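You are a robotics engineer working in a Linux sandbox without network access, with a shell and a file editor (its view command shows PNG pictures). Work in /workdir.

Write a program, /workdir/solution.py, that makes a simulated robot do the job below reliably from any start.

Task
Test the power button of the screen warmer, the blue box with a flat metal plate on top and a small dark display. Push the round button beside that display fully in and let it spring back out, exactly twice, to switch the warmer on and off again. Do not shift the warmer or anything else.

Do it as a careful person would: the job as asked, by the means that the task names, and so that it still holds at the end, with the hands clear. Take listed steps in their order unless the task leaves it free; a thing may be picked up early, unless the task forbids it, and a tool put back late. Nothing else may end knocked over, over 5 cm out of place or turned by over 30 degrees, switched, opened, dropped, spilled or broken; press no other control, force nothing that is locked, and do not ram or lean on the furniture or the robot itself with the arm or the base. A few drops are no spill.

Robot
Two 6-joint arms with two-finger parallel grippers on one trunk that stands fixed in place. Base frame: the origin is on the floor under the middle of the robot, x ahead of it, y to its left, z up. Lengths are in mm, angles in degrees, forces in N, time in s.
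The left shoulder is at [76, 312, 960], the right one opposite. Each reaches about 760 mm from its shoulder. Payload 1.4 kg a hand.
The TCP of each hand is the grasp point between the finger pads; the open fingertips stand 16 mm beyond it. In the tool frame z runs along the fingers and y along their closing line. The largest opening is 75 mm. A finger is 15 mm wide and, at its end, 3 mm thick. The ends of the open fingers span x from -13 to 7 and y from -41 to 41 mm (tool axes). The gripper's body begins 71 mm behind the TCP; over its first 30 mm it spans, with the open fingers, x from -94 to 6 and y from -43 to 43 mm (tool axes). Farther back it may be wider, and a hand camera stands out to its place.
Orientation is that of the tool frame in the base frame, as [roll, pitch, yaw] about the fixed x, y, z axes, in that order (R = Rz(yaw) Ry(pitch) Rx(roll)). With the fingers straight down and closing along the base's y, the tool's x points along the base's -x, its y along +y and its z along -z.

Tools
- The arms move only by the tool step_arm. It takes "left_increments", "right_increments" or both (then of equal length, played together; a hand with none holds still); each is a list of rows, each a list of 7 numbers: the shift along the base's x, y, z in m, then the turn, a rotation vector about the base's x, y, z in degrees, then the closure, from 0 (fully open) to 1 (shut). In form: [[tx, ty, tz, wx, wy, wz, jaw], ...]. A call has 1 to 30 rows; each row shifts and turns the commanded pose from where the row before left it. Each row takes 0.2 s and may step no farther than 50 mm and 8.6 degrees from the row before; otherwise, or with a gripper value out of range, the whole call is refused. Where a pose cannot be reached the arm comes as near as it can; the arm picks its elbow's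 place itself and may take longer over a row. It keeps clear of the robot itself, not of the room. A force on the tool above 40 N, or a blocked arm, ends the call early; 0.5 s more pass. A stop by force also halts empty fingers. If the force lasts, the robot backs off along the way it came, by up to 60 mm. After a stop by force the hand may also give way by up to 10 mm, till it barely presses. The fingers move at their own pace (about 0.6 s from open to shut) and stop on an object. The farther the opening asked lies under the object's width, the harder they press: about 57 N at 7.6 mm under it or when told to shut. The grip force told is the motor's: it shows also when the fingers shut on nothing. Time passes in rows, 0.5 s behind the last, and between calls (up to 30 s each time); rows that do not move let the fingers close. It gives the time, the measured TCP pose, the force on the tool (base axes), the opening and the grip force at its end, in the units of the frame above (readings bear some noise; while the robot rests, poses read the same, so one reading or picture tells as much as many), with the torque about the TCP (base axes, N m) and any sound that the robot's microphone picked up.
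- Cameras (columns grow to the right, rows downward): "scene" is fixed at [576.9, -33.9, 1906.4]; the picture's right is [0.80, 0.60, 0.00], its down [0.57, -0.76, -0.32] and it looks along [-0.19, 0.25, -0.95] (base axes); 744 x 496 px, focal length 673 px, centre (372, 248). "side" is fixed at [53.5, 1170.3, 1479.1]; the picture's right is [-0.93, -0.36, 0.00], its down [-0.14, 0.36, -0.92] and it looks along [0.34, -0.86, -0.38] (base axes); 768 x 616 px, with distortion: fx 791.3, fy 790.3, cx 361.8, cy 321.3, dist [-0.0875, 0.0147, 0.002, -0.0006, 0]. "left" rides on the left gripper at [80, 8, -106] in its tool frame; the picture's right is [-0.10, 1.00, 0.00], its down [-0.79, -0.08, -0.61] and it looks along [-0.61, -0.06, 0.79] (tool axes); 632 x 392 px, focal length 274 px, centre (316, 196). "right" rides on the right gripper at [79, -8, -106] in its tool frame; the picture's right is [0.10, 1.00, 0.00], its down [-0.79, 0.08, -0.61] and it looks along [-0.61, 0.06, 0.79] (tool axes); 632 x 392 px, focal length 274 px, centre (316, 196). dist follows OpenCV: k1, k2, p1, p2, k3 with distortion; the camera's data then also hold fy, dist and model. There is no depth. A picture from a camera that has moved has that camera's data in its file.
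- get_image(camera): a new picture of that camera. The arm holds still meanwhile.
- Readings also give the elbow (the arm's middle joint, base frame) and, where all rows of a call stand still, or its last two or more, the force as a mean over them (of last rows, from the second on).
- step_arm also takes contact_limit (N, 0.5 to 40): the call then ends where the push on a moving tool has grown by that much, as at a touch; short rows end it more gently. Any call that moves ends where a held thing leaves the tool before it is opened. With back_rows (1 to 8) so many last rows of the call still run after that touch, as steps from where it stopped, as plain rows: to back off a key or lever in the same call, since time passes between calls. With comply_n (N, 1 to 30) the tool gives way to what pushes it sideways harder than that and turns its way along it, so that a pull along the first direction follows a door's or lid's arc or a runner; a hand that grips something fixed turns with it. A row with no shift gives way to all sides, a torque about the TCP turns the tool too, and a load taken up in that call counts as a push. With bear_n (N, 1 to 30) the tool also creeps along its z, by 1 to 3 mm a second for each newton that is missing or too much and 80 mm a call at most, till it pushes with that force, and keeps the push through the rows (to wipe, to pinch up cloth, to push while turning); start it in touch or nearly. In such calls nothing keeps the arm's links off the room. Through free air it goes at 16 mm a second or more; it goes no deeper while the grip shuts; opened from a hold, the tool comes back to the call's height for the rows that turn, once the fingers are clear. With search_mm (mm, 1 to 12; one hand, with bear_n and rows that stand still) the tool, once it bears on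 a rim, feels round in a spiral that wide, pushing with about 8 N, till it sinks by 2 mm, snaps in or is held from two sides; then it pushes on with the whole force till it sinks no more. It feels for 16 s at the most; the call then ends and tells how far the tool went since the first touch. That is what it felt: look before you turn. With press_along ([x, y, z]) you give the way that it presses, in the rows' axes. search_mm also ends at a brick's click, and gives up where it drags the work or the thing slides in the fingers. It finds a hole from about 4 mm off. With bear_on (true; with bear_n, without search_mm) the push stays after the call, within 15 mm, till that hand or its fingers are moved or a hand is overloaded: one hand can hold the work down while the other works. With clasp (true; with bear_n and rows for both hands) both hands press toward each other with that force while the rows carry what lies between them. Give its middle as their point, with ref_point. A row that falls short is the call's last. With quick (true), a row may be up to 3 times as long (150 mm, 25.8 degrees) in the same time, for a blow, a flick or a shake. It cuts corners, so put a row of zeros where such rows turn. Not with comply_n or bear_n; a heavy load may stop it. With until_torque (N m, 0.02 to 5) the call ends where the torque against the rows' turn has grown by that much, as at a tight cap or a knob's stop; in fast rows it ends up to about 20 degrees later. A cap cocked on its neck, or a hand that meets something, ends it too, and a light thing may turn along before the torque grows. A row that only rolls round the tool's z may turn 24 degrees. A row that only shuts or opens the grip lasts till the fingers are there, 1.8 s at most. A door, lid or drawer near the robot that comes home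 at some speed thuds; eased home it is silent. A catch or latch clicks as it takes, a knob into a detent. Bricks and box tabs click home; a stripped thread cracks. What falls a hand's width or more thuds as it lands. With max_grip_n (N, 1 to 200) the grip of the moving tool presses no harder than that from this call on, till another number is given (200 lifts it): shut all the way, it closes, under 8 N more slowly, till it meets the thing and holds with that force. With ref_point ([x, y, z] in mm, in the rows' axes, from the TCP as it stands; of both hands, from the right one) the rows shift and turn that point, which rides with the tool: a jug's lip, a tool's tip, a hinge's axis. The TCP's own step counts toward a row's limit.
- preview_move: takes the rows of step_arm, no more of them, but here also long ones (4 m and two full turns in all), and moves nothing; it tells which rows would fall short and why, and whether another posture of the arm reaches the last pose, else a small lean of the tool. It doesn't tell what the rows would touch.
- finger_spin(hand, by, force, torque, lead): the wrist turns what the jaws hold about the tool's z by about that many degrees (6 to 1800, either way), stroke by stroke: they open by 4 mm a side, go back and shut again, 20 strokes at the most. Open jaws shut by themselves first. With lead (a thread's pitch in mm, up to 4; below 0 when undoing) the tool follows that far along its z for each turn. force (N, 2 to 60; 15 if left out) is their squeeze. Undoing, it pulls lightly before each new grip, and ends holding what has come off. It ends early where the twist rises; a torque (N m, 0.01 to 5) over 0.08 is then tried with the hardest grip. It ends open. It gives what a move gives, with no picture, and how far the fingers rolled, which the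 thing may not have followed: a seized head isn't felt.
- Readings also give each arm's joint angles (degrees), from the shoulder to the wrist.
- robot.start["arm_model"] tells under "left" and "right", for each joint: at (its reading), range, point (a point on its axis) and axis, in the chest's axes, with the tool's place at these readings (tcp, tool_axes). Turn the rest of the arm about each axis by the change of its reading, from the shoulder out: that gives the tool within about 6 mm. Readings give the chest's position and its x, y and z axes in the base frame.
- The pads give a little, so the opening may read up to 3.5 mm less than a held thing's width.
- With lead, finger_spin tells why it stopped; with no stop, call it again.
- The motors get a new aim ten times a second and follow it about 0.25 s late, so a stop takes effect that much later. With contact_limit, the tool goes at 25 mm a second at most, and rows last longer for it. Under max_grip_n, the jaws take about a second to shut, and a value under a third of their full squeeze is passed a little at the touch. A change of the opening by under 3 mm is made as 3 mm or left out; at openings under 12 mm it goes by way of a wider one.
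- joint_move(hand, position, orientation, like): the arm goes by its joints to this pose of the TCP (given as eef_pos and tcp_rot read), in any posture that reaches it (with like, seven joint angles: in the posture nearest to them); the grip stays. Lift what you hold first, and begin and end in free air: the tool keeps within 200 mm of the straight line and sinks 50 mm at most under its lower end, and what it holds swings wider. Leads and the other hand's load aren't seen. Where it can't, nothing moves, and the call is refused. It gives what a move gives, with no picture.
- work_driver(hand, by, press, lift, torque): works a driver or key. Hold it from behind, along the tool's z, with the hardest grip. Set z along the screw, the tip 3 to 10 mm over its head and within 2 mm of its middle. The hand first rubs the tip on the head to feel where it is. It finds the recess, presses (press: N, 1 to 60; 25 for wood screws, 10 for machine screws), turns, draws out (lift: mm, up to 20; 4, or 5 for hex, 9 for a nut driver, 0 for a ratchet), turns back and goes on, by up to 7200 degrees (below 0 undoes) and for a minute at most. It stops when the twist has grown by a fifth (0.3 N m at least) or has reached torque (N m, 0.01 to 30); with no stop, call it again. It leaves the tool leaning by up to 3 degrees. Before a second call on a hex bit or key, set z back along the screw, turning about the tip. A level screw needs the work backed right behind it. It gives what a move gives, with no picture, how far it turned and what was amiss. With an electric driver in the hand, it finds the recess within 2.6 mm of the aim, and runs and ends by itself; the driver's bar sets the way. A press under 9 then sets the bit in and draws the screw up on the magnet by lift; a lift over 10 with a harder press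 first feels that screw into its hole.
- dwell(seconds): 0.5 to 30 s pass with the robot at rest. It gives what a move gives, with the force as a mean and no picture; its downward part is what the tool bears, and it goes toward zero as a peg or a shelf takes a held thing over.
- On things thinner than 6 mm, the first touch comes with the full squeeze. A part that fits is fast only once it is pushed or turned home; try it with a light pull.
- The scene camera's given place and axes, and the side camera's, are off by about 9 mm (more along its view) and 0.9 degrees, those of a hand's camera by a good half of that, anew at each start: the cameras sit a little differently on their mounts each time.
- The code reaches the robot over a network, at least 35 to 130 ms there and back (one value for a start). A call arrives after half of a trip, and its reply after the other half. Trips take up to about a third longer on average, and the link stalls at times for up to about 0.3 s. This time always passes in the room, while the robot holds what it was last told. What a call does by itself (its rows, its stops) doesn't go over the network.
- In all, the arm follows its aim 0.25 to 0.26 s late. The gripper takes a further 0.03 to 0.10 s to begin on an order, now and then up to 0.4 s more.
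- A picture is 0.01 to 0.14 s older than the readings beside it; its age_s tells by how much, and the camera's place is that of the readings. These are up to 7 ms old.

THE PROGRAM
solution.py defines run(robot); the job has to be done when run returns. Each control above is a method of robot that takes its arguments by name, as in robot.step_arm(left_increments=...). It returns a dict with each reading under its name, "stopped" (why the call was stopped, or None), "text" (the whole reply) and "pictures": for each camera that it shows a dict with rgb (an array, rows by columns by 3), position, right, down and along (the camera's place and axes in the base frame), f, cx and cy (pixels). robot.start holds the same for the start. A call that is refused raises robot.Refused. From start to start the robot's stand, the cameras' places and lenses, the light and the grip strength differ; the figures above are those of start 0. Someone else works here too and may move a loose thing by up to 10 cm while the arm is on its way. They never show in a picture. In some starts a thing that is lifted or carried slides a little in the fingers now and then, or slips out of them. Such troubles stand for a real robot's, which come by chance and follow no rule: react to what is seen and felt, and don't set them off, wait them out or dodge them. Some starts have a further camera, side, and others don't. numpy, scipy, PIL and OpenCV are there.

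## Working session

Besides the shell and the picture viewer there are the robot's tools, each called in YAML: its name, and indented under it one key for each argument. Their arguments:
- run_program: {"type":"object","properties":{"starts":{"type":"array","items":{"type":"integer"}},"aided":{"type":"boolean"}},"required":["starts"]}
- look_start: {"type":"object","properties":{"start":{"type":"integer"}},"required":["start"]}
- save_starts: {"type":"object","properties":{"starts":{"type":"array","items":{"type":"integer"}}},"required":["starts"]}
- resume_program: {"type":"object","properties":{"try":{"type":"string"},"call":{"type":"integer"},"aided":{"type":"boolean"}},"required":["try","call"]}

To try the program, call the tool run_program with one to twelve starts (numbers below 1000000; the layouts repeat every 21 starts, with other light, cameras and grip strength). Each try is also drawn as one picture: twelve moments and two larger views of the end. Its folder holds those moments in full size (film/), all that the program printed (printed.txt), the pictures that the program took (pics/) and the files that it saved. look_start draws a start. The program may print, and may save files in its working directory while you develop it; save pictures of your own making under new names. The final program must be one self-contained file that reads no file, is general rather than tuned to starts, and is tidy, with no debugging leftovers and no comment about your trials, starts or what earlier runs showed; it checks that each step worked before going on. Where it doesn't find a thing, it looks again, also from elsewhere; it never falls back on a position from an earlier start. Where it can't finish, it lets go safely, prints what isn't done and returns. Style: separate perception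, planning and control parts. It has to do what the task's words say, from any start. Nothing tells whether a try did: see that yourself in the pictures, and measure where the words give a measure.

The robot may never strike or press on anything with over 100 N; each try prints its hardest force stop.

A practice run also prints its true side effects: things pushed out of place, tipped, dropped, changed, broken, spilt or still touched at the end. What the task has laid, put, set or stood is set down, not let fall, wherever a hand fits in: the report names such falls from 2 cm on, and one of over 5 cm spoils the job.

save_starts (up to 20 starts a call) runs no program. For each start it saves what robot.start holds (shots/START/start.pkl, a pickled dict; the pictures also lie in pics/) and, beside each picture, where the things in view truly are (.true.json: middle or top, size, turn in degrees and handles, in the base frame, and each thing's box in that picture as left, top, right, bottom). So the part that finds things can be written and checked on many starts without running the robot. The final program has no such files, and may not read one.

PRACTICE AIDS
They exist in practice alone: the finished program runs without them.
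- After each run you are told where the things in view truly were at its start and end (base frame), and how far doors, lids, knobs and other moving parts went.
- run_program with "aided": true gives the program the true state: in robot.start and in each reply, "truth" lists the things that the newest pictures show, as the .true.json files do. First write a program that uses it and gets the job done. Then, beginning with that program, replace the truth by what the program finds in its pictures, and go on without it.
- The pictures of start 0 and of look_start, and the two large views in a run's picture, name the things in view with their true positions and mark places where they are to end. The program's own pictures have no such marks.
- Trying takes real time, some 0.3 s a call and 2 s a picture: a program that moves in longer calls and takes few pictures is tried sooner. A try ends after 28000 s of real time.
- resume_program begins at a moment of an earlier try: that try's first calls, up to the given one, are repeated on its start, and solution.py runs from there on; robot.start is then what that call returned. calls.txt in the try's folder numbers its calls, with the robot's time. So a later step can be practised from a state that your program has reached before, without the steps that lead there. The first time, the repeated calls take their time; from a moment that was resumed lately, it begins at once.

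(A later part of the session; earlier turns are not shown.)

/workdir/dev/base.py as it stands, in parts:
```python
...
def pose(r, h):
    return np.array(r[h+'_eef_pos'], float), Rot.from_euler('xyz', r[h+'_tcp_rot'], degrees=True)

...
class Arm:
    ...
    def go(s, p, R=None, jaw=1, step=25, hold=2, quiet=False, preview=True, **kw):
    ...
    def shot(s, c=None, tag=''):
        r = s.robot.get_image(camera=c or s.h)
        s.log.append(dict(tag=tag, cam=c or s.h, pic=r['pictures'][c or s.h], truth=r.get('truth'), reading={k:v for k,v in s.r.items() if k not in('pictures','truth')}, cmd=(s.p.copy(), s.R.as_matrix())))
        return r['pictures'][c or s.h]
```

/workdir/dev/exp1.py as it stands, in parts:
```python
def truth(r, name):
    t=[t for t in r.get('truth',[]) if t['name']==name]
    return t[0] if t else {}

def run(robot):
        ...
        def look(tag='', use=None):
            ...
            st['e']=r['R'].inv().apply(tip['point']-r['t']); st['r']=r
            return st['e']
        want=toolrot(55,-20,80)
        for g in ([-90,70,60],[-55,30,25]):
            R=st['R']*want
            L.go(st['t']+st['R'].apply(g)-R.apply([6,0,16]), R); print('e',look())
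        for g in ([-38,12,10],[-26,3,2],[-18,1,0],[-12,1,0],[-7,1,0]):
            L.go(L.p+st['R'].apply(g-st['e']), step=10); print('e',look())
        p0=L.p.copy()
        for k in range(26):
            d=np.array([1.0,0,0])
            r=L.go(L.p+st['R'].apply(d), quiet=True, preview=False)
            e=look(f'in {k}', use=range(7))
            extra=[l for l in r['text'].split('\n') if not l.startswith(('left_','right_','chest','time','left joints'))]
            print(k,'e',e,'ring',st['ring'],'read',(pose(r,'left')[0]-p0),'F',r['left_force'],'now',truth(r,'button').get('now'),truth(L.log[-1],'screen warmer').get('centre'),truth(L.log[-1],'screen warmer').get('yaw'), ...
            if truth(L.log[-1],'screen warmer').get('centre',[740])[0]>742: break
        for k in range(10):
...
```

run_program:
  starts: [0]
  aided: true

```text
start 0: the program ran to its end; ended at 68 s after 102 calls; force stops 0; side effects: warmer key was pressed out of turn; picture: runs/006_start0/film.png
truly, at the start (base frame, mm): button middle [670.0, 82.0, 928.0], slid to -0.0 (shut 0.0, open 2.0); red lead plug middle [352.0, 419.0, 904.0], turned -125.0 degrees; pot lid middle [425.0, 405.0, 961.0], turned -90.0 degrees; times key middle [409.0, -71.0, 915.0], slid to -0.0 (shut 0.0, open 2.0); minus key middle [385.0, -71.0, 915.0], slid to -0.0 (shut 0.0, open 2.0); phone battery middle [415.0, 488.0, 902.0], turned -102.0 degrees; divide key middle [433.0, -71.0, 915.0], slid to -0.0 (shut 0.0, open 2.0); plus key middle [361.0, -71.0, 915.0], slid to -0.0 (shut 0.0, open 2.0); yellow pot middle [425.0, 405.0, 931.0], turned -90.0 degrees; 6 key middle [409.0, -47.0, 915.0], slid to -0.0 (shut 0.0, open 2.0); 3 key middle [385.0, -47.0, 915.0], slid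 to -0.0 (shut 0.0, open 2.0); 9 key middle [433.0, -47.0, 915.0], slid to -0.0 (shut 0.0, open 2.0); equals key middle [361.0, -47.0, 915.0], slid to -0.0 (shut 0.0, open 2.0); calculator middle [415.0, -35.0, 907.0], turned -90.0 degrees; tweezer arm middle [413.0, 626.0, 904.0], turned to -0.0 degrees (shut 0.0, open 4.0); curved tweezers middle [419.0, 630.0, 905.0], turned 88.0 degrees
truly, at the end (base frame, mm): button middle [671.0, 82.0, 928.0], slid to -0.0 (shut 0.0, open 2.0); charger pins middle [570.0, 140.0, 922.0], slid to -0.0 (shut 0.0, open 3.0); battery charger middle [530.0, 130.0, 913.0], turned -90.0 degrees; battery charger cord middle [582.0, -8.0, 906.0]; screen warmer middle [740.0, 150.0, 932.0], turned -90.0 degrees; battery charger plug middle [580.0, -106.0, 958.0], turned -180.0 degrees; 7 key middle [433.0, 1.0, 915.0], slid to -0.0 (shut 0.0, open 2.0); 8 key middle [433.0, -23.0, 915.0], slid to -0.0 (shut 0.0, open 2.0); 4 key middle [409.0, 1.0, 915.0], slid to -0.0 (shut 0.0, open 2.0); screen warmer cord middle [752.0, -31.0, 908.0]; 9 key middle [433.0, -47.0, 915.0], slid to -0.0 (shut 0.0, open 2.0); times key middle [409.0, -71.0, 915.0], slid to -0.0 (shut 0.0, open 2.0); minus key middle [385.0, -71.0, 915.0], slid to -0.0 (shut 0.0, open 2.0); 5 key middle [409.0, -23.0, 915.0], slid to -0.0 (shut 0.0, open 2.0); divide key middle [433.0, -71.0, 915.0], slid to -0.0 (shut 0.0, open 2.0); plus key middle [361.0, -71.0, 915.0], slid to -0.0 (shut 0.0, open 2.0)
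truly, parts that move: button slides from 0 (shut) to 2 (open) mm: -0 at the start, -0 to 1 on the way, -0 at the end; times key slides from 0 (shut) to 2 (open) mm: -0 at the start, -0 to -0 on the way, -0 at the end; minus key slides from 0 (shut) to 2 (open) mm: -0 at the start, -0 to -0 on the way, -0 at the end; divide key slides from 0 (shut) to 2 (open) mm: -0 at the start, -0 to -0 on the way, -0 at the end; plus key slides from 0 (shut) to 2 (open) mm: -0 at the start, -0 to -0 on the way, -0 at the end; 6 key slides from 0 (shut) to 2 (open) mm: -0 at the start, -0 to -0 on the way, -0 at the end; 3 key slides from 0 (shut) to 2 (open) mm: -0 at the start, -0 to -0 on the way, -0 at the end; 9 key slides from 0 (shut) to 2 (open) mm: -0 at the start, -0 to -0 on the way, -0 at the end
 2.4, 0.1] now -0.0 [740.0, 150.0, 932.0] -90.0 None []
17 e [ -2.4   -0.57 -19.27] ring [-0.15 34.25] read [  4.69  -3.51 -10.74] F [-10.9, 1.8, -0.4] now -0.0 [740.0, 150.0, 932.0] -90.0 None []
18 e [ -2.29  -1.24 -21.05] ring [-0.1 41. ] read [  4.59  -3.91 -12.34] F [-11.4, 2.6, -1.4] now -0.0 [740.0, 150.0, 932.0] -90.0 None []
19 e [ -2.28  -1.69 -22.05] ring [-0.1  39.63] read [  4.99  -4.31 -13.24] F [-11.3, 3.0, 0.3] now -0.0 [740.0, 150.0, 932.0] -90.0 None []
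20 e [ -1.78  -1.31 -23.38] ring [-0.15 38.47] read [  4.89  -3.81 -14.24] F [-10.4, 2.7, 0.7] now -0.0 [740.0, 150.0, 932.0] -90.0 None []
21 e [ -0.96  -1.54 -24.13] ring [-0.1  38.49] read [  6.09  -4.31 -15.14] F [-11.4, 3.4, 0.0] now -0.0 [740.0, 150.0, 932.0] -90.0 None []
22 e [ -0.99  -1.37 -24.04] ring [-0.15 36.65] read [  6.19  -4.21 -15.04] F [-11.5, 3.1, -1.0] now -0.0 [740.0, 150.0, 932.0] -90.0 None []
23 e [ -0.63  -1.63 -24.55] ring [-0.1  37.93] read [  6.79  -4.71 -15.24] F [-7.6, 2.0, 0.4] now -0.0 [740.0, 150.0, 932.0] -90.0 None []
24 e [ -0.67  -1.5  -24.55] ring [-0.15 37.68] read [  6.99  -4.71 -15.34] F [-12.8, 4.2, -0.2] now -0.0 [740.0, 150.0, 932.0] -90.0 None []
25 e [ -0.59  -1.67 -24.61] ring [-0.15 39.09] read [  7.09  -4.71 -15.34] F [-12.6, 3.7, 0.0] now -0.0 [740.0, 150.0, 932.0] -90.0 None []
0 e [ -0.43  -1.75 -24.81] ring [-0.1  36.34] read [  6.79  -4.61 -15.44] F [-3.4, -1.9, 1.8] now -0.0 []
1 e [  0.66  -2.23 -26.2 ] ring [-0.1  40.12] read [  7.99  -4.71 -16.94] F [1.8, -3.0, 1.1] now -0.0 []
2 e [  0.55  -1.99 -26.08] ring [-0.15 36.88] read [  7.99  -4.71 -17.04] F [3.0, -4.0, 1.5] now -0.0 []
3 e [  0.53  -2.01 -26.07] ring [-0.2  41.24] read [  7.79  -4.71 -17.34] F [6.3, -4.0, 0.1] now -0.0 []
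4 e [ -0.23  -0.98 -25.  ] ring [-0.15 42.92] read [  6.69  -3.81 -16.54] F [6.3, -3.6, -0.9] now -0.0 []
5 e [ -1.58   0.23 -23.61] ring [-0.1  43.64] read [  5.09  -2.91 -15.24] F [6.4, -3.2, -1.6] now -0.0 []
6 e [ -3.02   1.39 -18.43] ring [-0.15 38.35] read [  3.59  -1.81 -10.64] F [6.8, -2.2, -0.1] now -0.0 []
7 e [ -4.99   3.17 -17.57] ring [-0.05 35.38] read [ 0.99 -1.61 -9.74] F [5.5, -3.2, -1.0] now -0.0 []
8 e [ -7.02   4.32 -17.2 ] ring [-0.05 35.02] read [-1.01 -0.71 -9.54] F [6.5, -2.9, -0.9] now -0.0 []
9 e [ -9.4    5.97 -17.56] ring [-0.1  33.41] read [-3.81 -0.11 -9.64] F [6.2, -1.8, -0.5] now -0.0 []
left cmd [597.6  99.9 971.5] err [ 4.4 -0.7 -1.6] [-0.2 -0.2 -0.3] F [5.1, -2.0, -0.3] None [25.3, 30.3, 0.0, 86.9, 12.1, 92.6, -75.3]
```

```bash
cd /workdir; cat runs/006_start0/printed.txt
```

```text
PREVIEW {'stopped': None, 'text': 'every row is in reach', 'every row is in reach': ''}
left cmd [ 440.  240. 1090.] err [-1.4  0.4  4.1] [-0.3 -0.2 -0.2] F [0.2, 1.0, 1.1] None [5.2, -6.0, 0.0, 94.8, 43.9, 78.7, -10.0]
left cmd [ 440.  240. 1090.] err [-0.8  1.1  2.9] [-0.1 -0.3  0. ] F [-0.3, -0.4, 0.3] None [5.2, -5.9, 0.0, 95.0, 43.5, 79.0, -10.0]
[ -1.4  -18.09 139.5 ] [ -0.91 -16.14 141.81]
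left cmd [557.8 146.3 972.4] err [-0.2  1.4  5.4] [-0.6  0.1  0.1] F [0.5, 0.5, 1.1] None [21.6, 17.1, 0.0, 103.8, 8.1, 89.5, -76.0]
e [-108.98   64.62   60.12]
left cmd [608.  116.2 938. ] err [-3.1  2.5  0.3] [-0.3  1.1  0.2] F [-4.5, 2.2, 0.3] None [22.9, 31.7, 0.0, 91.3, 7.5, 90.7, -76.0]
e [-61.57  35.42  20.  ]
left cmd [630.7  92.7 926.1] err [0.6 0.8 4.4] [-0.3 -0.2 -0.3] F [-4.4, 2.7, 0.0] None [24.4, 39.1, 0.0, 82.0, 8.1, 91.9, -75.8]
e [-35.18   9.57  12.53]
left cmd [639.   86.1 914.9] err [-0.7  1.5  3.1] [ 0.   0.2 -0.2] F [-5.0, 3.8, 0.9] None [24.7, 42.2, 0.0, 79.2, 8.3, 92.2, -75.7]
e [-28.02   3.56  -0.49]
left cmd [649.   83.6 914.6] err [ 0.2 -0.   5.6] [-0.2 -0.4 -0.2] F [-5.9, 2.9, 0.5] None [24.6, 44.4, 0.0, 75.4, 9.3, 92.2, -75.7]
e [-17.96  -1.41   2.4 ]
left cmd [654.7  86.1 911.7] err [-0.6 -2.3  6.1] [-0.2 -0.4 -0. ] F [-6.5, 3.1, 0.0] None [24.4, 45.6, 0.0, 73.8, 9.6, 92.1, -75.7]
e [-13.92  -3.    -0.16]
left cmd [661.6  90.1 911.2] err [-0.3 -1.4  6.8] [-0.2 -0.5  0.3] F [-6.2, 2.0, 0.2] None [23.7, 46.8, 0.0, 71.7, 10.4, 91.8, -76.0]
e [-6.61  2.3   0.02]
0 e [-6.34  2.49  0.15] ring [-0.05 34.68] read [ 0.49 -1.61  6.36] F [-6.3, 2.5, -0.4] now -0.0 [740.0, 150.0, 932.0] -90.0 None []
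1 e [-5.39  2.06 -0.22] ring [-0.05 34.98] read [ 0.99 -1.51  5.96] F [-7.9, 3.0, -1.1] now -0.0 [740.0, 150.0, 932.0] -90.0 None []
2 e [-3.88  2.85 -0.62] ring [-0.05 35.27] read [ 2.69 -1.01  5.86] F [-6.6, 1.6, -1.6] now -0.0 [740.0, 150.0, 932.0] -90.0 None []
3 e [-3.59  2.86 -1.25] ring [-0.15 31.93] read [ 2.99 -1.01  5.26] F [-6.5, 2.5, 0.1] now -0.0 [740.0, 150.0, 932.0] -90.0 None []
4 e [-3.51  2.86 -2.56] ring [-0.1  34.61] read [ 3.29 -1.01  3.76] F [-7.4, 2.9, 0.1] now 0.0 [740.0, 150.0, 932.0] -90.0 None []
5 e [-3.41  2.48 -2.85] ring [-0.05 32.88] read [ 3.39 -1.21  3.76] F [-7.2, 3.2, 0.0] now 0.0 [740.0, 150.0, 932.0] -90.0 None []
6 e [-2.89  2.01 -4.41] ring [ 0.45 36.45] read [ 3.69 -1.51  2.56] F [-6.4, 1.4, 0.4] now 0.5 [740.0, 150.0, 932.0] -90.0 None ['heard: click']
7 e [-2.39  1.63 -5.6 ] ring [ 0.8  36.02] read [ 4.39 -1.51  1.36] F [-7.6, 2.3, 0.1] now 0.9 [740.0, 150.0, 932.0] -90.0 None []
8 e [-2.39  1.86 -6.03] ring [ 0.9  42.46] read [ 4.49 -1.61  0.96] F [-7.8, 1.9, 0.1] now 1.0 [740.0, 150.0, 932.0] -90.0 None []
9 e [-2.27  1.15 -9.  ] ring [ 0.9  34.84] read [ 4.39 -2.01 -1.44] F [-5.2, 1.5, 0.2] now 1.0 [740.0, 150.0, 932.0] -90.0 None []
10 e [-2.38  0.97 -9.32] ring [ 0.85 37.3 ] read [ 4.49 -2.31 -1.94] F [-9.1, 1.9, -0.4] now 1.0 [740.0, 150.0, 932.0] -90.0 None []
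11 e [ -2.28   0.64 -11.17] ring [-0.1  35.79] read [ 4.69 -2.51 -3.64] F [-9.4, 2.6, -0.1] now -0.0 [740.0, 150.0, 932.0] -90.0 None []
12 e [ -2.27   0.47 -12.71] ring [-0.1  34.61] read [ 4.49 -2.61 -4.94] F [-9.6, 2.5, -0.6] now -0.0 [740.0, 150.0, 932.0] -90.0 None []
13 e [ -2.4    0.1  -13.69] ring [-0.15 35.44] read [ 4.59 -3.01 -5.94] F [-9.8, 1.8, -1.0] now -0.0 [740.0, 150.0, 932.0] -90.0 None []
14 e [ -2.38  -0.24 -15.95] ring [-0.15 35.96] read [ 4.69 -3.21 -7.94] F [-9.4, 2.3, 0.2] now -0.0 [740.0, 150.0, 932.0] -90.0 None []
15 e [ -2.39  -0.47 -16.6 ] ring [-0.15 38.1 ] read [ 4.69 -3.41 -8.44] F [-10.1, 2.7, -1.0] now -0.0 [740.0, 150.0, 932.0] -90.0 None []
16 e [ -2.3   -0.76 -19.4 ] ring [-0.1  35.52] read [  4.59  -3.51 -10.84] F [-9.2, 2.4, 0.1] now -0.0 [740.0, 150.0, 932.0] -90.0 None []
17 e [ -2.4   -0.57 -19.27] ring [-0.15 34.25] read [  4.69  -3.51 -10.74] F [-10.9, 1.8, -0.4] now -0.0 [740.0, 150.0, 932.0] -90.0 None []
18 e [ -2.29  -1.24 -21.05] ring [-0.1 41. ] read [  4.59  -3.91 -12.34] F [-11.4, 2.6, -1.4] now -0.0 [740.0, 150.0, 932.0] -90.0 None []
19 e [ -2.28  -1.69 -22.05] ring [-0.1  39.63] read [  4.99  -4.31 -13.24] F [-11.3, 3.0, 0.3] now -0.0 [740.0, 150.0, 932.0] -90.0 None []
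20 e [ -1.78  -1.31 -23.38] ring [-0.15 38.47] read [  4.89  -3.81 -14.24] F [-10.4, 2.7, 0.7] now -0.0 [740.0, 150.0, 932.0] -90.0 None []
21 e [ -0.96  -1.54 -24.13] ring [-0.1  38.49] read [  6.09  -4.31 -15.14] F [-11.4, 3.4, 0.0] now -0.0 [740.0, 150.0, 932.0] -90.0 None []
22 e [ -0.99  -1.37 -24.04] ring [-0.15 36.65] read [  6.19  -4.21 -15.04] F [-11.5, 3.1, -1.0] now -0.0 [740.0, 150.0, 932.0] -90.0 None []
23 e [ -0.63  -1.63 -24.55] ring [-0.1  37.93] read [  6.79  -4.71 -15.24] F [-7.6, 2.0, 0.4] now -0.0 [740.0, 150.0, 932.0] -90.0 None []
24 e [ -0.67  -1.5  -24.55] ring [-0.15 37.68] read [  6.99  -4.71 -15.34] F [-12.8, 4.2, -0.2] now -0.0 [740.0, 150.0, 932.0] -90.0 None []
25 e [ -0.59  -1.67 -24.61] ring [-0.15 39.09] read [  7.09  -4.71 -15.34] F [-12.6, 3.7, 0.0] now -0.0 [740.0, 150.0, 932.0] -90.0 None []
0 e [ -0.43  -1.75 -24.81] ring [-0.1  36.34] read [  6.79  -4.61 -15.44] F [-3.4, -1.9, 1.8] now -0.0 []
1 e [  0.66  -2.23 -26.2 ] ring [-0.1  40.12] read [  7.99  -4.71 -16.94] F [1.8, -3.0, 1.1] now -0.0 []
2 e [  0.55  -1.99 -26.08] ring [-0.15 36.88] read [  7.99  -4.71 -17.04] F [3.0, -4.0, 1.5] now -0.0 []
3 e [  0.53  -2.01 -26.07] ring [-0.2  41.24] read [  7.79  -4.71 -17.34] F [6.3, -4.0, 0.1] now -0.0 []
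4 e [ -0.23  -0.98 -25.  ] ring [-0.15 42.92] read [  6.69  -3.81 -16.54] F [6.3, -3.6, -0.9] now -0.0 []
5 e [ -1.58   0.23 -23.61] ring [-0.1  43.64] read [  5.09  -2.91 -15.24] F [6.4, -3.2, -1.6] now -0.0 []
6 e [ -3.02   1.39 -18.43] ring [-0.15 38.35] read [  3.59  -1.81 -10.64] F [6.8, -2.2, -0.1] now -0.0 []
7 e [ -4.99   3.17 -17.57] ring [-0.05 35.38] read [ 0.99 -1.61 -9.74] F [5.5, -3.2, -1.0] now -0.0 []
8 e [ -7.02   4.32 -17.2 ] ring [-0.05 35.02] read [-1.01 -0.71 -9.54] F [6.5, -2.9, -0.9] now -0.0 []
9 e [ -9.4    5.97 -17.56] ring [-0.1  33.41] read [-3.81 -0.11 -9.64] F [6.2, -1.8, -0.5] now -0.0 []
left cmd [597.6  99.9 971.5] err [ 4.4 -0.7 -1.6] [-0.2 -0.2 -0.3] F [5.1, -2.0, -0.3] None [25.3, 30.3, 0.0, 86.9, 12.1, 92.6, -75.3]
```

```bash
cd /workdir; cat > dev/crop.py <<'E'
import sys, pickle, numpy as np
from PIL import Image, ImageDraw
log=pickle.load(open(sys.argv[1],'rb'))
idx=eval(sys.argv[2]); box=eval(sys.argv[3]) if len(sys.argv)>3 else (270,190,400,392)
z=int(sys.argv[4]) if len(sys.argv)>4 else 3
w,h=(box[2]-box[0])*z,(box[3]-box[1])*z
c=max(1,1950//w); W=Image.new('RGB',(w*c,h*((len(idx)+c-1)//c)))
for j,i in enumerate(idx):
    e=log[i]
    im=Image.fromarray(e['pic']['rgb']).rotate(180).crop(box).resize((w,h),Image.BICUBIC); ImageDraw.Draw(im).text((5,5),f"{i} {e['tag']}",fill=(255,0,0))
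    W.paste(im,(w*(j%c),h*(j//c)))
W.save('pics/b.png')
E
python3 dev/crop.py runs/006_start0/log.pkl '[8,12,14,15,16,17,19,20,34,44]'
```

```text
(no output)
```

View /workdir/pics/b.png

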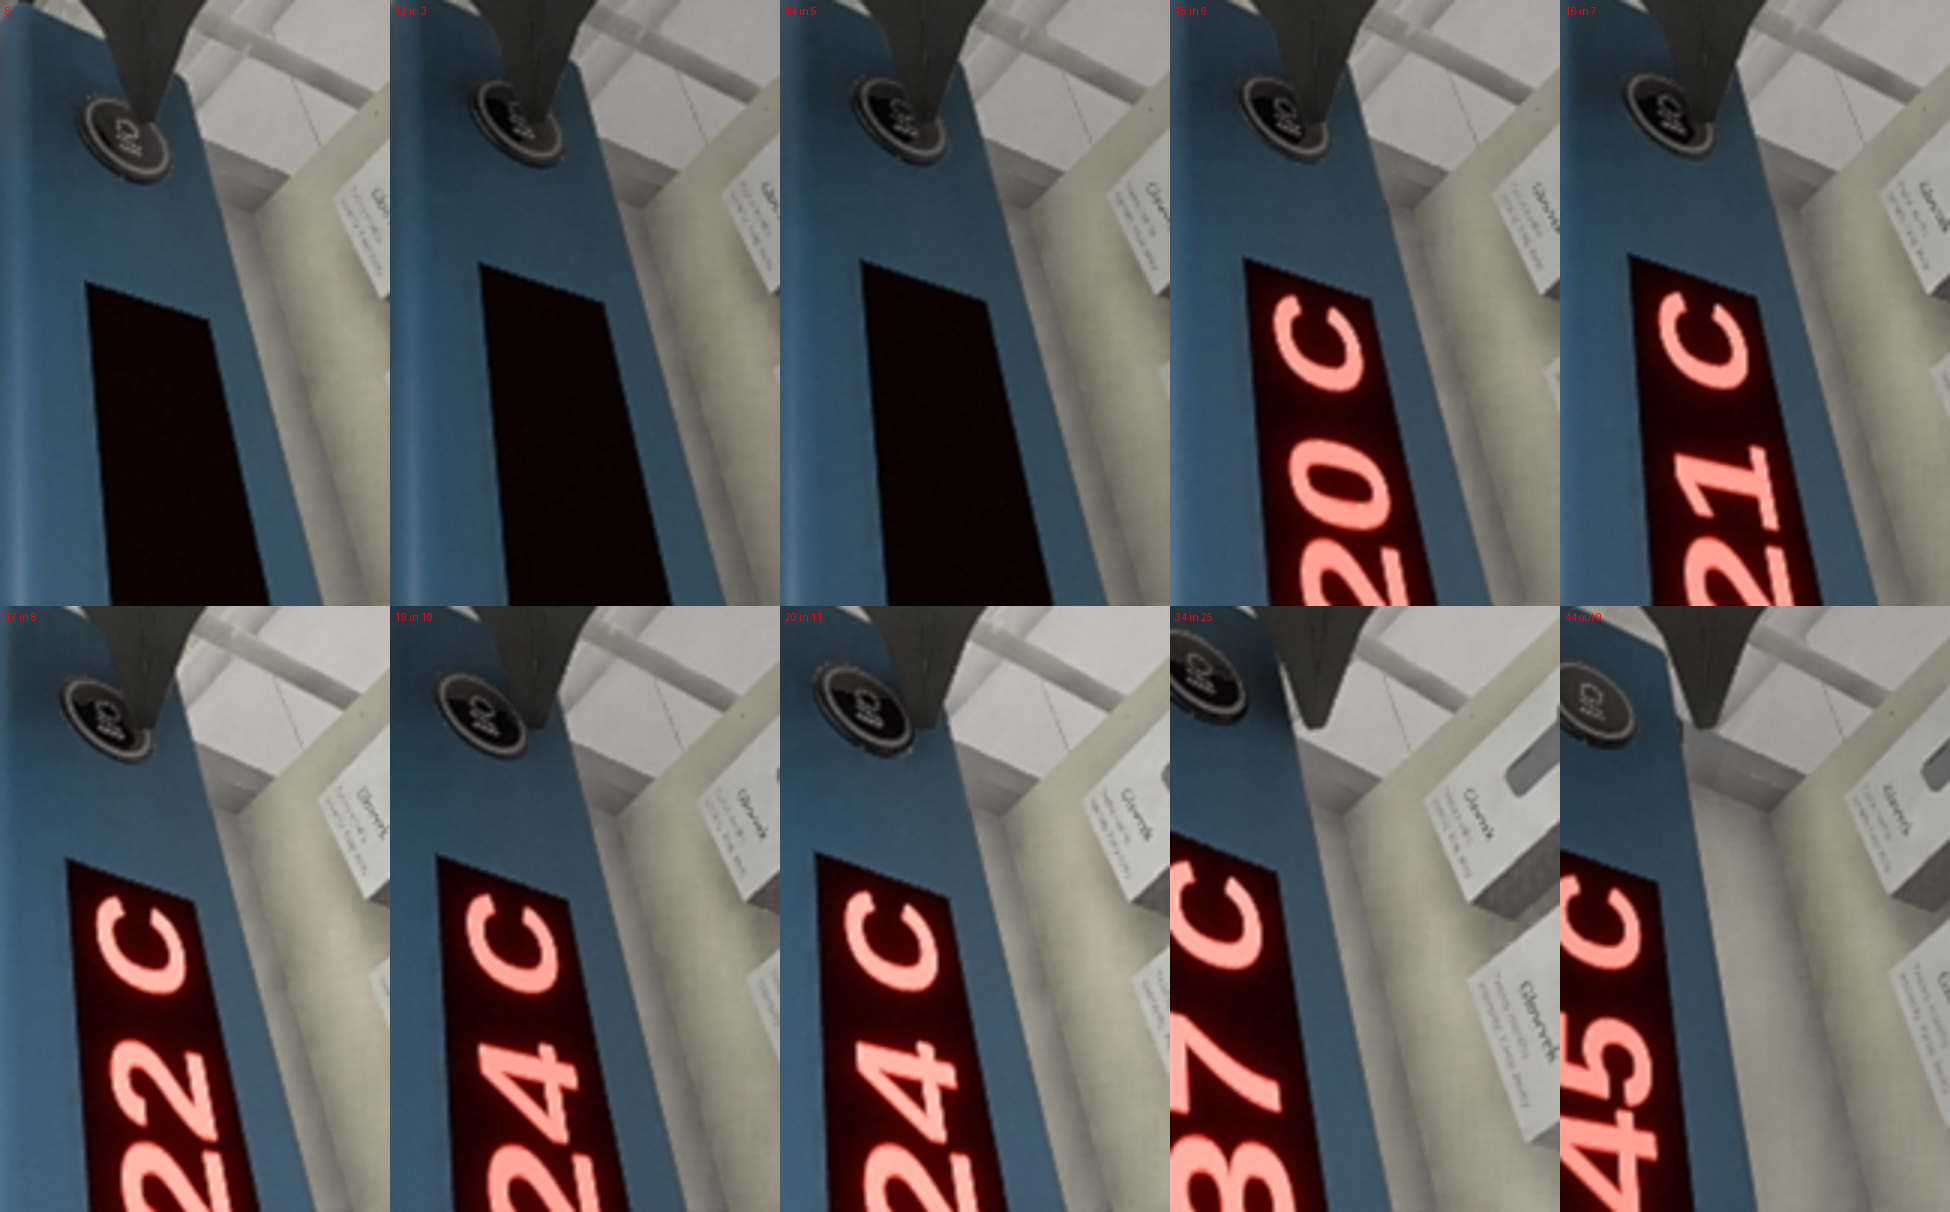

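```bash
cd /workdir; python3 - <<'E'
s=open('/workdir/dev/exp1.py').read()
a=s.index("        p0=L.p.copy()")
s=s[:a]+'''        p0=L.p.copy(); q0=pose(L.r,'left')[0]
        def step(d,tag):
            r=L.go(L.p+st['R'].apply(d), quiet=True, preview=False)
            e=look(tag, use=range(7))
            extra=[l for l in r['text'].split('\\n') if not l.startswith(('left_','right_','chest','time','left joints'))]
            print(tag,'cmd',st['R'].inv().apply(L.p-p0).round(1),'e',e,'ring',st['ring'][0],'read',st['R'].inv().apply(pose(r,'left')[0]-q0).round(1),'F',r['left_force'],'now',truth(r,'button').get('now'),truth(r,'button').get('centre'),truth(L.log[-1],'screen warmer').get('yaw'),'W',st['t'].round(1),extra)
            return e
        for k in range(34):
            e=st['e']
            d=np.array([1.0,0,0])
            if e[0]>-4.2: d=np.array([1.0,0.25,1.3])
            d[1:]+=np.clip(0.5*(np.array([1.0,0])-e[1:]),-1.5,1.5)
            step(d,f'in {k}')
            if truth(L.r,'button').get('centre',[670])[0]>674: break
        back=p0-L.p
        for k in range(10):
            step(st['R'].inv().apply(back/10),f'out {k}')
        for k in range(5):
            step([-3,0,0],f'out {k+10}')
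        L.go(L.p+[-60,10,60]); L.shot()
    finally:
        pickle.dump(L.log, open('log.pkl','wb'))
'''
open('/workdir/dev/exp2.py','w').write(s)
E
cat dev/base.py dev/perc.py dev/exp2.py > solution.py
```

```text
(no output)
```

run_program:
  starts: [0]
  aided: true

```text
start 0: the program ran to its end; ended at 80 s after 122 calls; force stops 0; side effects: warmer key was pressed out of turn; picture: runs/007_start0/film.png
truly, at the start (base frame, mm): button middle [670.0, 82.0, 928.0], slid to -0.0 (shut 0.0, open 2.0); red lead plug middle [352.0, 419.0, 904.0], turned -125.0 degrees; pot lid middle [425.0, 405.0, 961.0], turned -90.0 degrees; times key middle [409.0, -71.0, 915.0], slid to -0.0 (shut 0.0, open 2.0); minus key middle [385.0, -71.0, 915.0], slid to -0.0 (shut 0.0, open 2.0); phone battery middle [415.0, 488.0, 902.0], turned -102.0 degrees; divide key middle [433.0, -71.0, 915.0], slid to -0.0 (shut 0.0, open 2.0); plus key middle [361.0, -71.0, 915.0], slid to -0.0 (shut 0.0, open 2.0); yellow pot middle [425.0, 405.0, 931.0], turned -90.0 degrees; 6 key middle [409.0, -47.0, 915.0], slid to -0.0 (shut 0.0, open 2.0); 3 key middle [385.0, -47.0, 915.0], slid to -0.0 (shut 0.0, open 2.0); 9 key middle [433.0, -47.0, 915.0], slid to -0.0 (shut 0.0, open 2.0); equals key middle [361.0, -47.0, 915.0], slid to -0.0 (shut 0.0, open 2.0); calculator middle [415.0, -35.0, 907.0], turned -90.0 degrees; tweezer arm middle [413.0, 626.0, 904.0], turned to -0.0 degrees (shut 0.0, open 4.0); curved tweezers middle [419.0, 630.0, 905.0], turned 88.0 degrees
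truly, at the end (base frame, mm): button middle [674.0, 80.0, 928.0], slid to -0.0 (shut 0.0, open 2.0); charger pins middle [570.0, 140.0, 922.0], slid to -0.0 (shut 0.0, open 3.0); battery charger middle [530.0, 130.0, 913.0], turned -90.0 degrees; battery charger cord middle [582.0, -8.0, 906.0]; screen warmer middle [742.0, 150.0, 932.0], turned -89.0 degrees; 7 key middle [433.0, 1.0, 915.0], slid to -0.0 (shut 0.0, open 2.0); battery charger plug middle [580.0, -106.0, 958.0], turned -180.0 degrees; 8 key middle [433.0, -23.0, 915.0], slid to -0.0 (shut 0.0, open 2.0); 4 key middle [409.0, 1.0, 915.0], slid to -0.0 (shut 0.0, open 2.0); 9 key middle [433.0, -47.0, 915.0], slid to -0.0 (shut 0.0, open 2.0); 5 key middle [409.0, -23.0, 915.0], slid to -0.0 (shut 0.0, open 2.0); calculator middle [415.0, -35.0, 907.0], turned -90.0 degrees; times key middle [409.0, -71.0, 915.0], slid to -0.0 (shut 0.0, open 2.0); cracked screen middle [400.0, 200.0, 902.0], turned -10.0 degrees; minus key middle [385.0, -71.0, 915.0], slid to -0.0 (shut 0.0, open 2.0); screen warmer cord middle [754.0, -32.0, 908.0]
truly, parts that move: button slides from 0 (shut) to 2 (open) mm: -0 at the start, -0 to 1.1 on the way, -0 at the end; times key slides from 0 (shut) to 2 (open) mm: -0 at the start, -0 to -0 on the way, -0 at the end; minus key slides from 0 (shut) to 2 (open) mm: -0 at the start, -0 to -0 on the way, -0 at the end; divide key slides from 0 (shut) to 2 (open) mm: -0 at the start, -0 to -0 on the way, -0 at the end; plus key slides from 0 (shut) to 2 (open) mm: -0 at the start, -0 to -0 on the way, -0 at the end; 6 key slides from 0 (shut) to 2 (open) mm: -0 at the start, -0 to -0 on the way, -0 at the end; 3 key slides from 0 (shut) to 2 (open) mm: -0 at the start,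 -0 to -0 on the way, -0 at the end; 9 key slides from 0 (shut) to 2 (open) mm: -0 at the start, -0 to -0 on the way, -0 at the end
[675.0, 80.0, 928.0] -89.0 W [684.1  90.9 908.9] []
out 1 cmd [24.9  3.9 27.4] e [-2.25  1.15 -6.82] ring 1.0 read [ 9.3 -2.1 -2.5] F [0.2, -2.5, 1.5] now 1.0 [675.0, 80.0, 928.0] -89.0 W [684.5  91.  908.8] []
out 2 cmd [21.8  3.4 24. ] e [ -2.2    1.41 -11.77] ring -0.05 read [ 9.3 -1.8 -7.6] F [3.5, -3.2, 0.9] now -0.0 [674.0, 80.0, 928.0] -89.0 W [684.9  90.8 908.6] []
out 3 cmd [18.7  2.9 20.6] e [ -2.08   2.15 -13.1 ] ring -0.0 read [ 9.2 -1.3 -9.4] F [3.2, -3.2, 0.2] now -0.0 [674.0, 80.0, 928.0] -89.0 W [684.7  91.  908.5] []
out 4 cmd [15.6  2.5 17.1] e [ -2.43   3.75 -12.63] ring -0.1 read [ 9.1 -0.2 -9.6] F [4.5, -1.9, -0.6] now -0.0 [674.0, 80.0, 928.0] -89.0 W [685.1  90.3 907.8] []
out 5 cmd [12.5  2.  13.7] e [ -2.35   4.62 -11.22] ring -0.1 read [ 9.1  0.6 -8.5] F [5.5, -3.5, -0.3] now -0.0 [674.0, 80.0, 928.0] -89.0 W [684.7  90.3 907.8] []
out 6 cmd [ 9.4  1.5 10.3] e [ -2.32   6.05 -11.43] ring -0.1 read [ 8.6  1.2 -9.2] F [5.6, -2.9, 0.1] now -0.0 [674.0, 80.0, 928.0] -89.0 W [684.8  89.5 907.6] []
out 7 cmd [6.2 1.  6.8] e [ -2.67   7.35 -10.21] ring -0.05 read [ 7.8  1.4 -8.4] F [6.6, -3.5, 0.1] now -0.0 [674.0, 80.0, 928.0] -89.0 W [684.   88.1 907.1] []
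out 8 cmd [3.1 0.5 3.4] e [ -5.61   9.16 -14.09] ring -0.1 read [  4.4   2.3 -12.6] F [5.3, -1.2, -0.3] now -0.0 [674.0, 80.0, 928.0] -89.0 W [684.   87.4 907. ] []
out 9 cmd [-0.  0. -0.] e [ -7.85   9.5  -16.47] ring -0.1 read [  2.5   2.4 -15.4] F [6.4, -2.2, -0.2] now -0.0 [674.0, 80.0, 928.0] -89.0 W [684.2  87.5 906.9] []
out 10 cmd [-3. -0. -0.] e [-11.17   8.73 -16.66] ring -0.05 read [ -0.6   1.7 -15.6] F [6.7, -2.1, -0.8] now -0.0 [674.0, 80.0, 928.0] -89.0 W [684.4  87.2 906.4] []
out 11 cmd [-6.  0. -0.] e [-14.05   8.93 -16.08] ring -0.05 read [ -3.5   2.  -15.4] F [6.2, -1.3, -0.5] now -0.0 [674.0, 80.0, 928.0] -89.0 W [684.1  87.1 906. ] []
out 12 cmd [-9. -0. -0.] e [-16.68   9.85 -15.91] ring -0.1 read [ -6.1   2.6 -15.5] F [7.2, -2.0, -0.2] now -0.0 [674.0, 80.0, 928.0] -89.0 W [684.1  86.9 906. ] []
out 13 cmd [-12.   0.  -0.] e [-20.14   9.28 -15.46] ring -0.1 read [ -9.8   2.1 -15.3] F [4.7, -1.3, -1.3] now -0.0 [674.0, 80.0, 928.0] -89.0 W [684.2  87.3 905.7] []
out 14 cmd [-15.   0.  -0.] e [-22.52   8.41 -14.48] ring -0.05 read [-12.4   1.2 -14.6] F [5.3, -2.0, -1.0] now -0.0 [674.0, 80.0, 928.0] -89.0 W [684.   87.1 905.2] []
left cmd [587.2  99.2 972.5] err [ 4.4 -0.6 -0.6] [-0.2 -0.2 -0.4] F [4.4, -1.7, -0.1] None [25.9, 28.2, 0.0, 89.7, 11.4, 93.0, -74.9]
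```

```bash
cd /workdir; tail -n +17 runs/007_start0/printed.txt
```

```text
left cmd [662.1  89.6 911.3] err [-1.  -0.4  6.7] [-0.3 -0.4  0.4] F [-4.8, 1.6, -0.3] None [23.6, 46.8, 0.0, 71.8, 10.4, 91.8, -76.0]
e [-6.87  2.87  0.04]
in 0 cmd [ 1.  -0.9 -0. ] e [-5.86  2.46 -0.21] ring -0.1 read [ 1.1 -0.4 -0.5] F [-6.1, 2.6, -0.5] now -0.0 [670.0, 82.0, 928.0] -90.0 W [680.8  91.2 906.1] []
in 1 cmd [ 2.  -1.7  0.1] e [-4.4   1.94  0.49] ring -0.1 read [ 2.6 -1.   0.1] F [-6.1, 1.6, 0.6] now -0.0 [670.0, 82.0, 928.0] -90.0 W [680.9  91.3 905.9] []
in 2 cmd [ 3.  -2.1 -0.2] e [-3.65  1.6   0.03] ring -0.1 read [ 3.4 -1.5 -0.2] F [-5.7, 2.0, 0.5] now -0.0 [670.0, 82.0, 928.0] -90.0 W [681.   91.  905.9] []
in 3 cmd [ 4.  -2.2  1.1] e [-3.46  1.46 -0.67] ring -0.05 read [ 3.5 -1.6 -0.6] F [-7.4, 2.2, -1.2] now -0.0 [670.0, 82.0, 928.0] -90.0 W [681.1  91.  906.2] []
in 4 cmd [ 5.  -2.2  2.8] e [-3.53  1.35 -1.02] ring -0.05 read [ 3.7 -1.5 -1. ] F [-7.3, 2.3, -0.1] now 0.0 [670.0, 82.0, 928.0] -90.0 W [681.2  91.1 906.1] []
in 5 cmd [ 6.  -2.1  4.6] e [-3.17  0.98 -0.32] ring 0.2 read [ 4.  -1.8  0. ] F [-7.1, 2.6, -0.3] now 0.3 [671.0, 82.0, 928.0] -90.0 W [680.9  91.2 906.3] []
in 6 cmd [ 7.  -1.8  6. ] e [-2.7   0.32  0.2 ] ring 0.5 read [ 4.5 -2.   0.9] F [-7.4, 2.1, 0.1] now 0.6 [671.0, 82.0, 928.0] -90.0 W [680.9  91.5 906.5] ['heard: click']
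in 7 cmd [ 8.  -1.3  7.3] e [-2.26 -0.1   0.7 ] ring 0.9 read [ 4.8 -2.4  1.4] F [-7.0, 3.1, -0.2] now 1.0 [671.0, 82.0, 928.0] -90.0 W [681.   91.7 906.7] []
in 8 cmd [ 8.9 -0.5  8.2] e [-2.12  0.55  0.43] ring 1.0 read [ 4.9 -1.9  1.5] F [-7.3, 1.8, -0.2] now 1.0 [671.0, 82.0, 928.0] -90.0 W [680.7  91.8 907. ] []
in 9 cmd [10.   0.   9.3] e [-2.13  0.34  1.15] ring 1.05 read [ 4.8 -1.7  2.1] F [-8.2, 2.0, -0.4] now 1.0 [671.0, 82.0, 928.0] -90.0 W [680.7  91.7 906.9] []
in 10 cmd [11.   0.6 10. ] e [-2.27  0.7  -0.3 ] ring 0.95 read [ 4.8 -1.3  0.9] F [-9.2, 2.1, 0.0] now 1.0 [671.0, 82.0, 928.0] -90.0 W [680.7  91.8 906.9] []
in 11 cmd [12.   1.  11.5] e [-2.33  0.93 -0.1 ] ring 0.9 read [ 4.9 -1.1  1.3] F [-9.1, 3.7, -0.2] now 1.0 [671.0, 82.0, 928.0] -90.0 W [680.9  91.7 907.3] []
in 12 cmd [13.   1.3 12.8] e [-2.33  1.19  0.15] ring 1.0 read [ 4.9 -1.   1.6] F [-10.0, 2.1, -0.3] now 1.0 [671.0, 82.0, 928.0] -90.0 W [680.8  91.9 907.1] []
in 13 cmd [14.   1.4 14. ] e [-2.24  1.14 -0.5 ] ring 1.0 read [ 4.9 -1.   1.2] F [-9.3, 3.8, -1.7] now 1.0 [671.0, 82.0, 928.0] -90.0 W [681.1  92.  907.3] []
in 14 cmd [14.9  1.6 15.6] e [-2.37  1.3  -0.37] ring 0.95 read [ 4.9 -0.9  1.4] F [-10.1, 2.4, 0.0] now 1.0 [671.0, 82.0, 928.0] -90.0 W [681.   91.8 907.4] []
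in 15 cmd [16.   1.7 17. ] e [-2.15  1.01 -0.52] ring 1.05 read [ 5.  -1.   1.7] F [-10.9, 2.9, -1.3] now 1.0 [671.0, 82.0, 928.0] -90.0 W [680.8  92.  907.6] []
in 16 cmd [17.   1.9 18.6] e [-2.28  1.16 -0.35] ring 1.05 read [ 4.9 -1.   1.9] F [-10.0, 2.4, -0.4] now 1.0 [671.0, 82.0, 928.0] -90.0 W [680.8  92.2 907.6] []
in 17 cmd [18.   2.1 20.1] e [-2.25  1.12 -0.06] ring 1.0 read [ 5.  -1.   2.3] F [-12.4, 2.9, -1.5] now 1.0 [671.0, 82.0, 928.0] -90.0 W [680.6  92.  907.5] []
in 18 cmd [19.   2.3 21.4] e [-2.22  1.02 -0.13] ring 1.05 read [ 5.  -1.1  2.4] F [-11.9, 2.9, -1.0] now 1.0 [671.0, 82.0, 928.0] -90.0 W [680.8  92.1 908. ] []
in 19 cmd [20.   2.5 22.8] e [-2.3   1.03  0.24] ring 0.95 read [ 5.1 -1.1  2.8] F [-12.0, 3.5, 0.0] now 1.0 [672.0, 82.0, 928.0] -90.0 W [680.6  92.3 907.7] []
in 20 cmd [21.   2.7 24. ] e [-2.36  0.97  0.08] ring 1.0 read [ 5.  -1.1  3.2] F [-12.2, 3.0, -0.8] now 1.0 [672.0, 82.0, 928.0] -90.0 W [680.7  92.  907.9] []
in 21 cmd [22.   3.  25.2] e [-2.31  0.94  0.07] ring 1.0 read [ 5.1 -1.1  3.4] F [-12.5, 3.3, -0.9] now 1.0 [672.0, 82.0, 928.0] -90.0 W [680.7  92.  907.9] []
in 22 cmd [23.   3.2 26.5] e [-2.33  0.91  0.14] ring 1.0 read [ 5.2 -1.   3.7] F [-10.9, 1.9, 0.2] now 1.1 [672.0, 82.0, 928.0] -90.0 W [680.9  92.3 908.3] []
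in 23 cmd [24.   3.5 27.7] e [-2.43  0.94  0.11] ring 0.95 read [ 5.3 -1.   3.8] F [-12.8, 3.4, -0.2] now 1.1 [672.0, 82.0, 928.0] -90.0 W [680.9  92.2 908.2] []
in 24 cmd [25.   3.8 29. ] e [-2.34  0.84  0.08] ring 1.0 read [ 5.4 -1.1  3.7] F [-14.0, 4.0, -1.1] now 1.1 [672.0, 82.0, 928.0] -90.0 W [680.8  92.2 908.5] []
in 25 cmd [26.   4.1 30.2] e [-2.42  0.89  0.2 ] ring 1.0 read [ 5.4 -1.1  3.9] F [-14.6, 2.6, -1.8] now 1.1 [672.0, 82.0, 928.0] -90.0 W [680.8  92.3 908.4] []
in 26 cmd [27.   4.3 31.4] e [-2.41  0.9   0.45] ring 0.95 read [ 5.8 -1.2  4.2] F [-15.4, 3.5, -1.3] now 1.1 [672.0, 82.0, 928.0] -90.0 W [681.3  92.1 908.4] []
in 27 cmd [28.   4.5 32.5] e [-2.37  1.    0.86] ring 1.0 read [ 6.3 -1.2  4.8] F [-13.6, 2.9, 0.0] now 1.1 [673.0, 82.0, 928.0] -90.0 W [681.8  91.8 908.9] []
in 28 cmd [29.1  4.7 33.3] e [-2.25  0.87  1.04] ring 1.05 read [ 7.1 -1.6  5.2] F [-13.5, 2.6, -2.4] now 1.1 [673.0, 81.0, 928.0] -90.0 W [682.4  91.8 908.9] []
in 29 cmd [30.1  4.8 34.1] e [-2.28  1.13  2.27] ring 1.0 read [ 8.1 -1.8  6.5] F [-13.1, 2.2, -1.4] now 1.1 [674.0, 81.0, 928.0] -89.0 W [683.3  91.2 909. ] []
in 30 cmd [31.2  4.9 34.3] e [-2.29  1.07  2.35] ring 1.0 read [ 9.2 -2.1  6.7] F [-14.1, 1.8, -0.9] now 1.1 [675.0, 80.0, 928.0] -89.0 W [684.3  90.8 908.7] []
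out 0 cmd [28.   4.3 30.9] e [-2.22  1.03 -0.54] ring 1.05 read [ 8.9 -2.3  4. ] F [-2.6, -2.3, 1.6] now 1.1 [675.0, 80.0, 928.0] -89.0 W [684.1  90.9 908.9] []
out 1 cmd [24.9  3.9 27.4] e [-2.25  1.15 -6.82] ring 1.0 read [ 9.3 -2.1 -2.5] F [0.2, -2.5, 1.5] now 1.0 [675.0, 80.0, 928.0] -89.0 W [684.5  91.  908.8] []
out 2 cmd [21.8  3.4 24. ] e [ -2.2    1.41 -11.77] ring -0.05 read [ 9.3 -1.8 -7.6] F [3.5, -3.2, 0.9] now -0.0 [674.0, 80.0, 928.0] -89.0 W [684.9  90.8 908.6] []
out 3 cmd [18.7  2.9 20.6] e [ -2.08   2.15 -13.1 ] ring -0.0 read [ 9.2 -1.3 -9.4] F [3.2, -3.2, 0.2] now -0.0 [674.0, 80.0, 928.0] -89.0 W [684.7  91.  908.5] []
out 4 cmd [15.6  2.5 17.1] e [ -2.43   3.75 -12.63] ring -0.1 read [ 9.1 -0.2 -9.6] F [4.5, -1.9, -0.6] now -0.0 [674.0, 80.0, 928.0] -89.0 W [685.1  90.3 907.8] []
out 5 cmd [12.5  2.  13.7] e [ -2.35   4.62 -11.22] ring -0.1 read [ 9.1  0.6 -8.5] F [5.5, -3.5, -0.3] now -0.0 [674.0, 80.0, 928.0] -89.0 W [684.7  90.3 907.8] []
out 6 cmd [ 9.4  1.5 10.3] e [ -2.32   6.05 -11.43] ring -0.1 read [ 8.6  1.2 -9.2] F [5.6, -2.9, 0.1] now -0.0 [674.0, 80.0, 928.0] -89.0 W [684.8  89.5 907.6] []
out 7 cmd [6.2 1.  6.8] e [ -2.67   7.35 -10.21] ring -0.05 read [ 7.8  1.4 -8.4] F [6.6, -3.5, 0.1] now -0.0 [674.0, 80.0, 928.0] -89.0 W [684.   88.1 907.1] []
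out 8 cmd [3.1 0.5 3.4] e [ -5.61   9.16 -14.09] ring -0.1 read [  4.4   2.3 -12.6] F [5.3, -1.2, -0.3] now -0.0 [674.0, 80.0, 928.0] -89.0 W [684.   87.4 907. ] []
out 9 cmd [-0.  0. -0.] e [ -7.85   9.5  -16.47] ring -0.1 read [  2.5   2.4 -15.4] F [6.4, -2.2, -0.2] now -0.0 [674.0, 80.0, 928.0] -89.0 W [684.2  87.5 906.9] []
out 10 cmd [-3. -0. -0.] e [-11.17   8.73 -16.66] ring -0.05 read [ -0.6   1.7 -15.6] F [6.7, -2.1, -0.8] now -0.0 [674.0, 80.0, 928.0] -89.0 W [684.4  87.2 906.4] []
out 11 cmd [-6.  0. -0.] e [-14.05   8.93 -16.08] ring -0.05 read [ -3.5   2.  -15.4] F [6.2, -1.3, -0.5] now -0.0 [674.0, 80.0, 928.0] -89.0 W [684.1  87.1 906. ] []
out 12 cmd [-9. -0. -0.] e [-16.68   9.85 -15.91] ring -0.1 read [ -6.1   2.6 -15.5] F [7.2, -2.0, -0.2] now -0.0 [674.0, 80.0, 928.0] -89.0 W [684.1  86.9 906. ] []
out 13 cmd [-12.   0.  -0.] e [-20.14   9.28 -15.46] ring -0.1 read [ -9.8   2.1 -15.3] F [4.7, -1.3, -1.3] now -0.0 [674.0, 80.0, 928.0] -89.0 W [684.2  87.3 905.7] []
out 14 cmd [-15.   0.  -0.] e [-22.52   8.41 -14.48] ring -0.05 read [-12.4   1.2 -14.6] F [5.3, -2.0, -1.0] now -0.0 [674.0, 80.0, 928.0] -89.0 W [684.   87.1 905.2] []
left cmd [587.2  99.2 972.5] err [ 4.4 -0.6 -0.6] [-0.2 -0.2 -0.4] F [4.4, -1.7, -0.1] None [25.9, 28.2, 0.0, 89.7, 11.4, 93.0, -74.9]
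```

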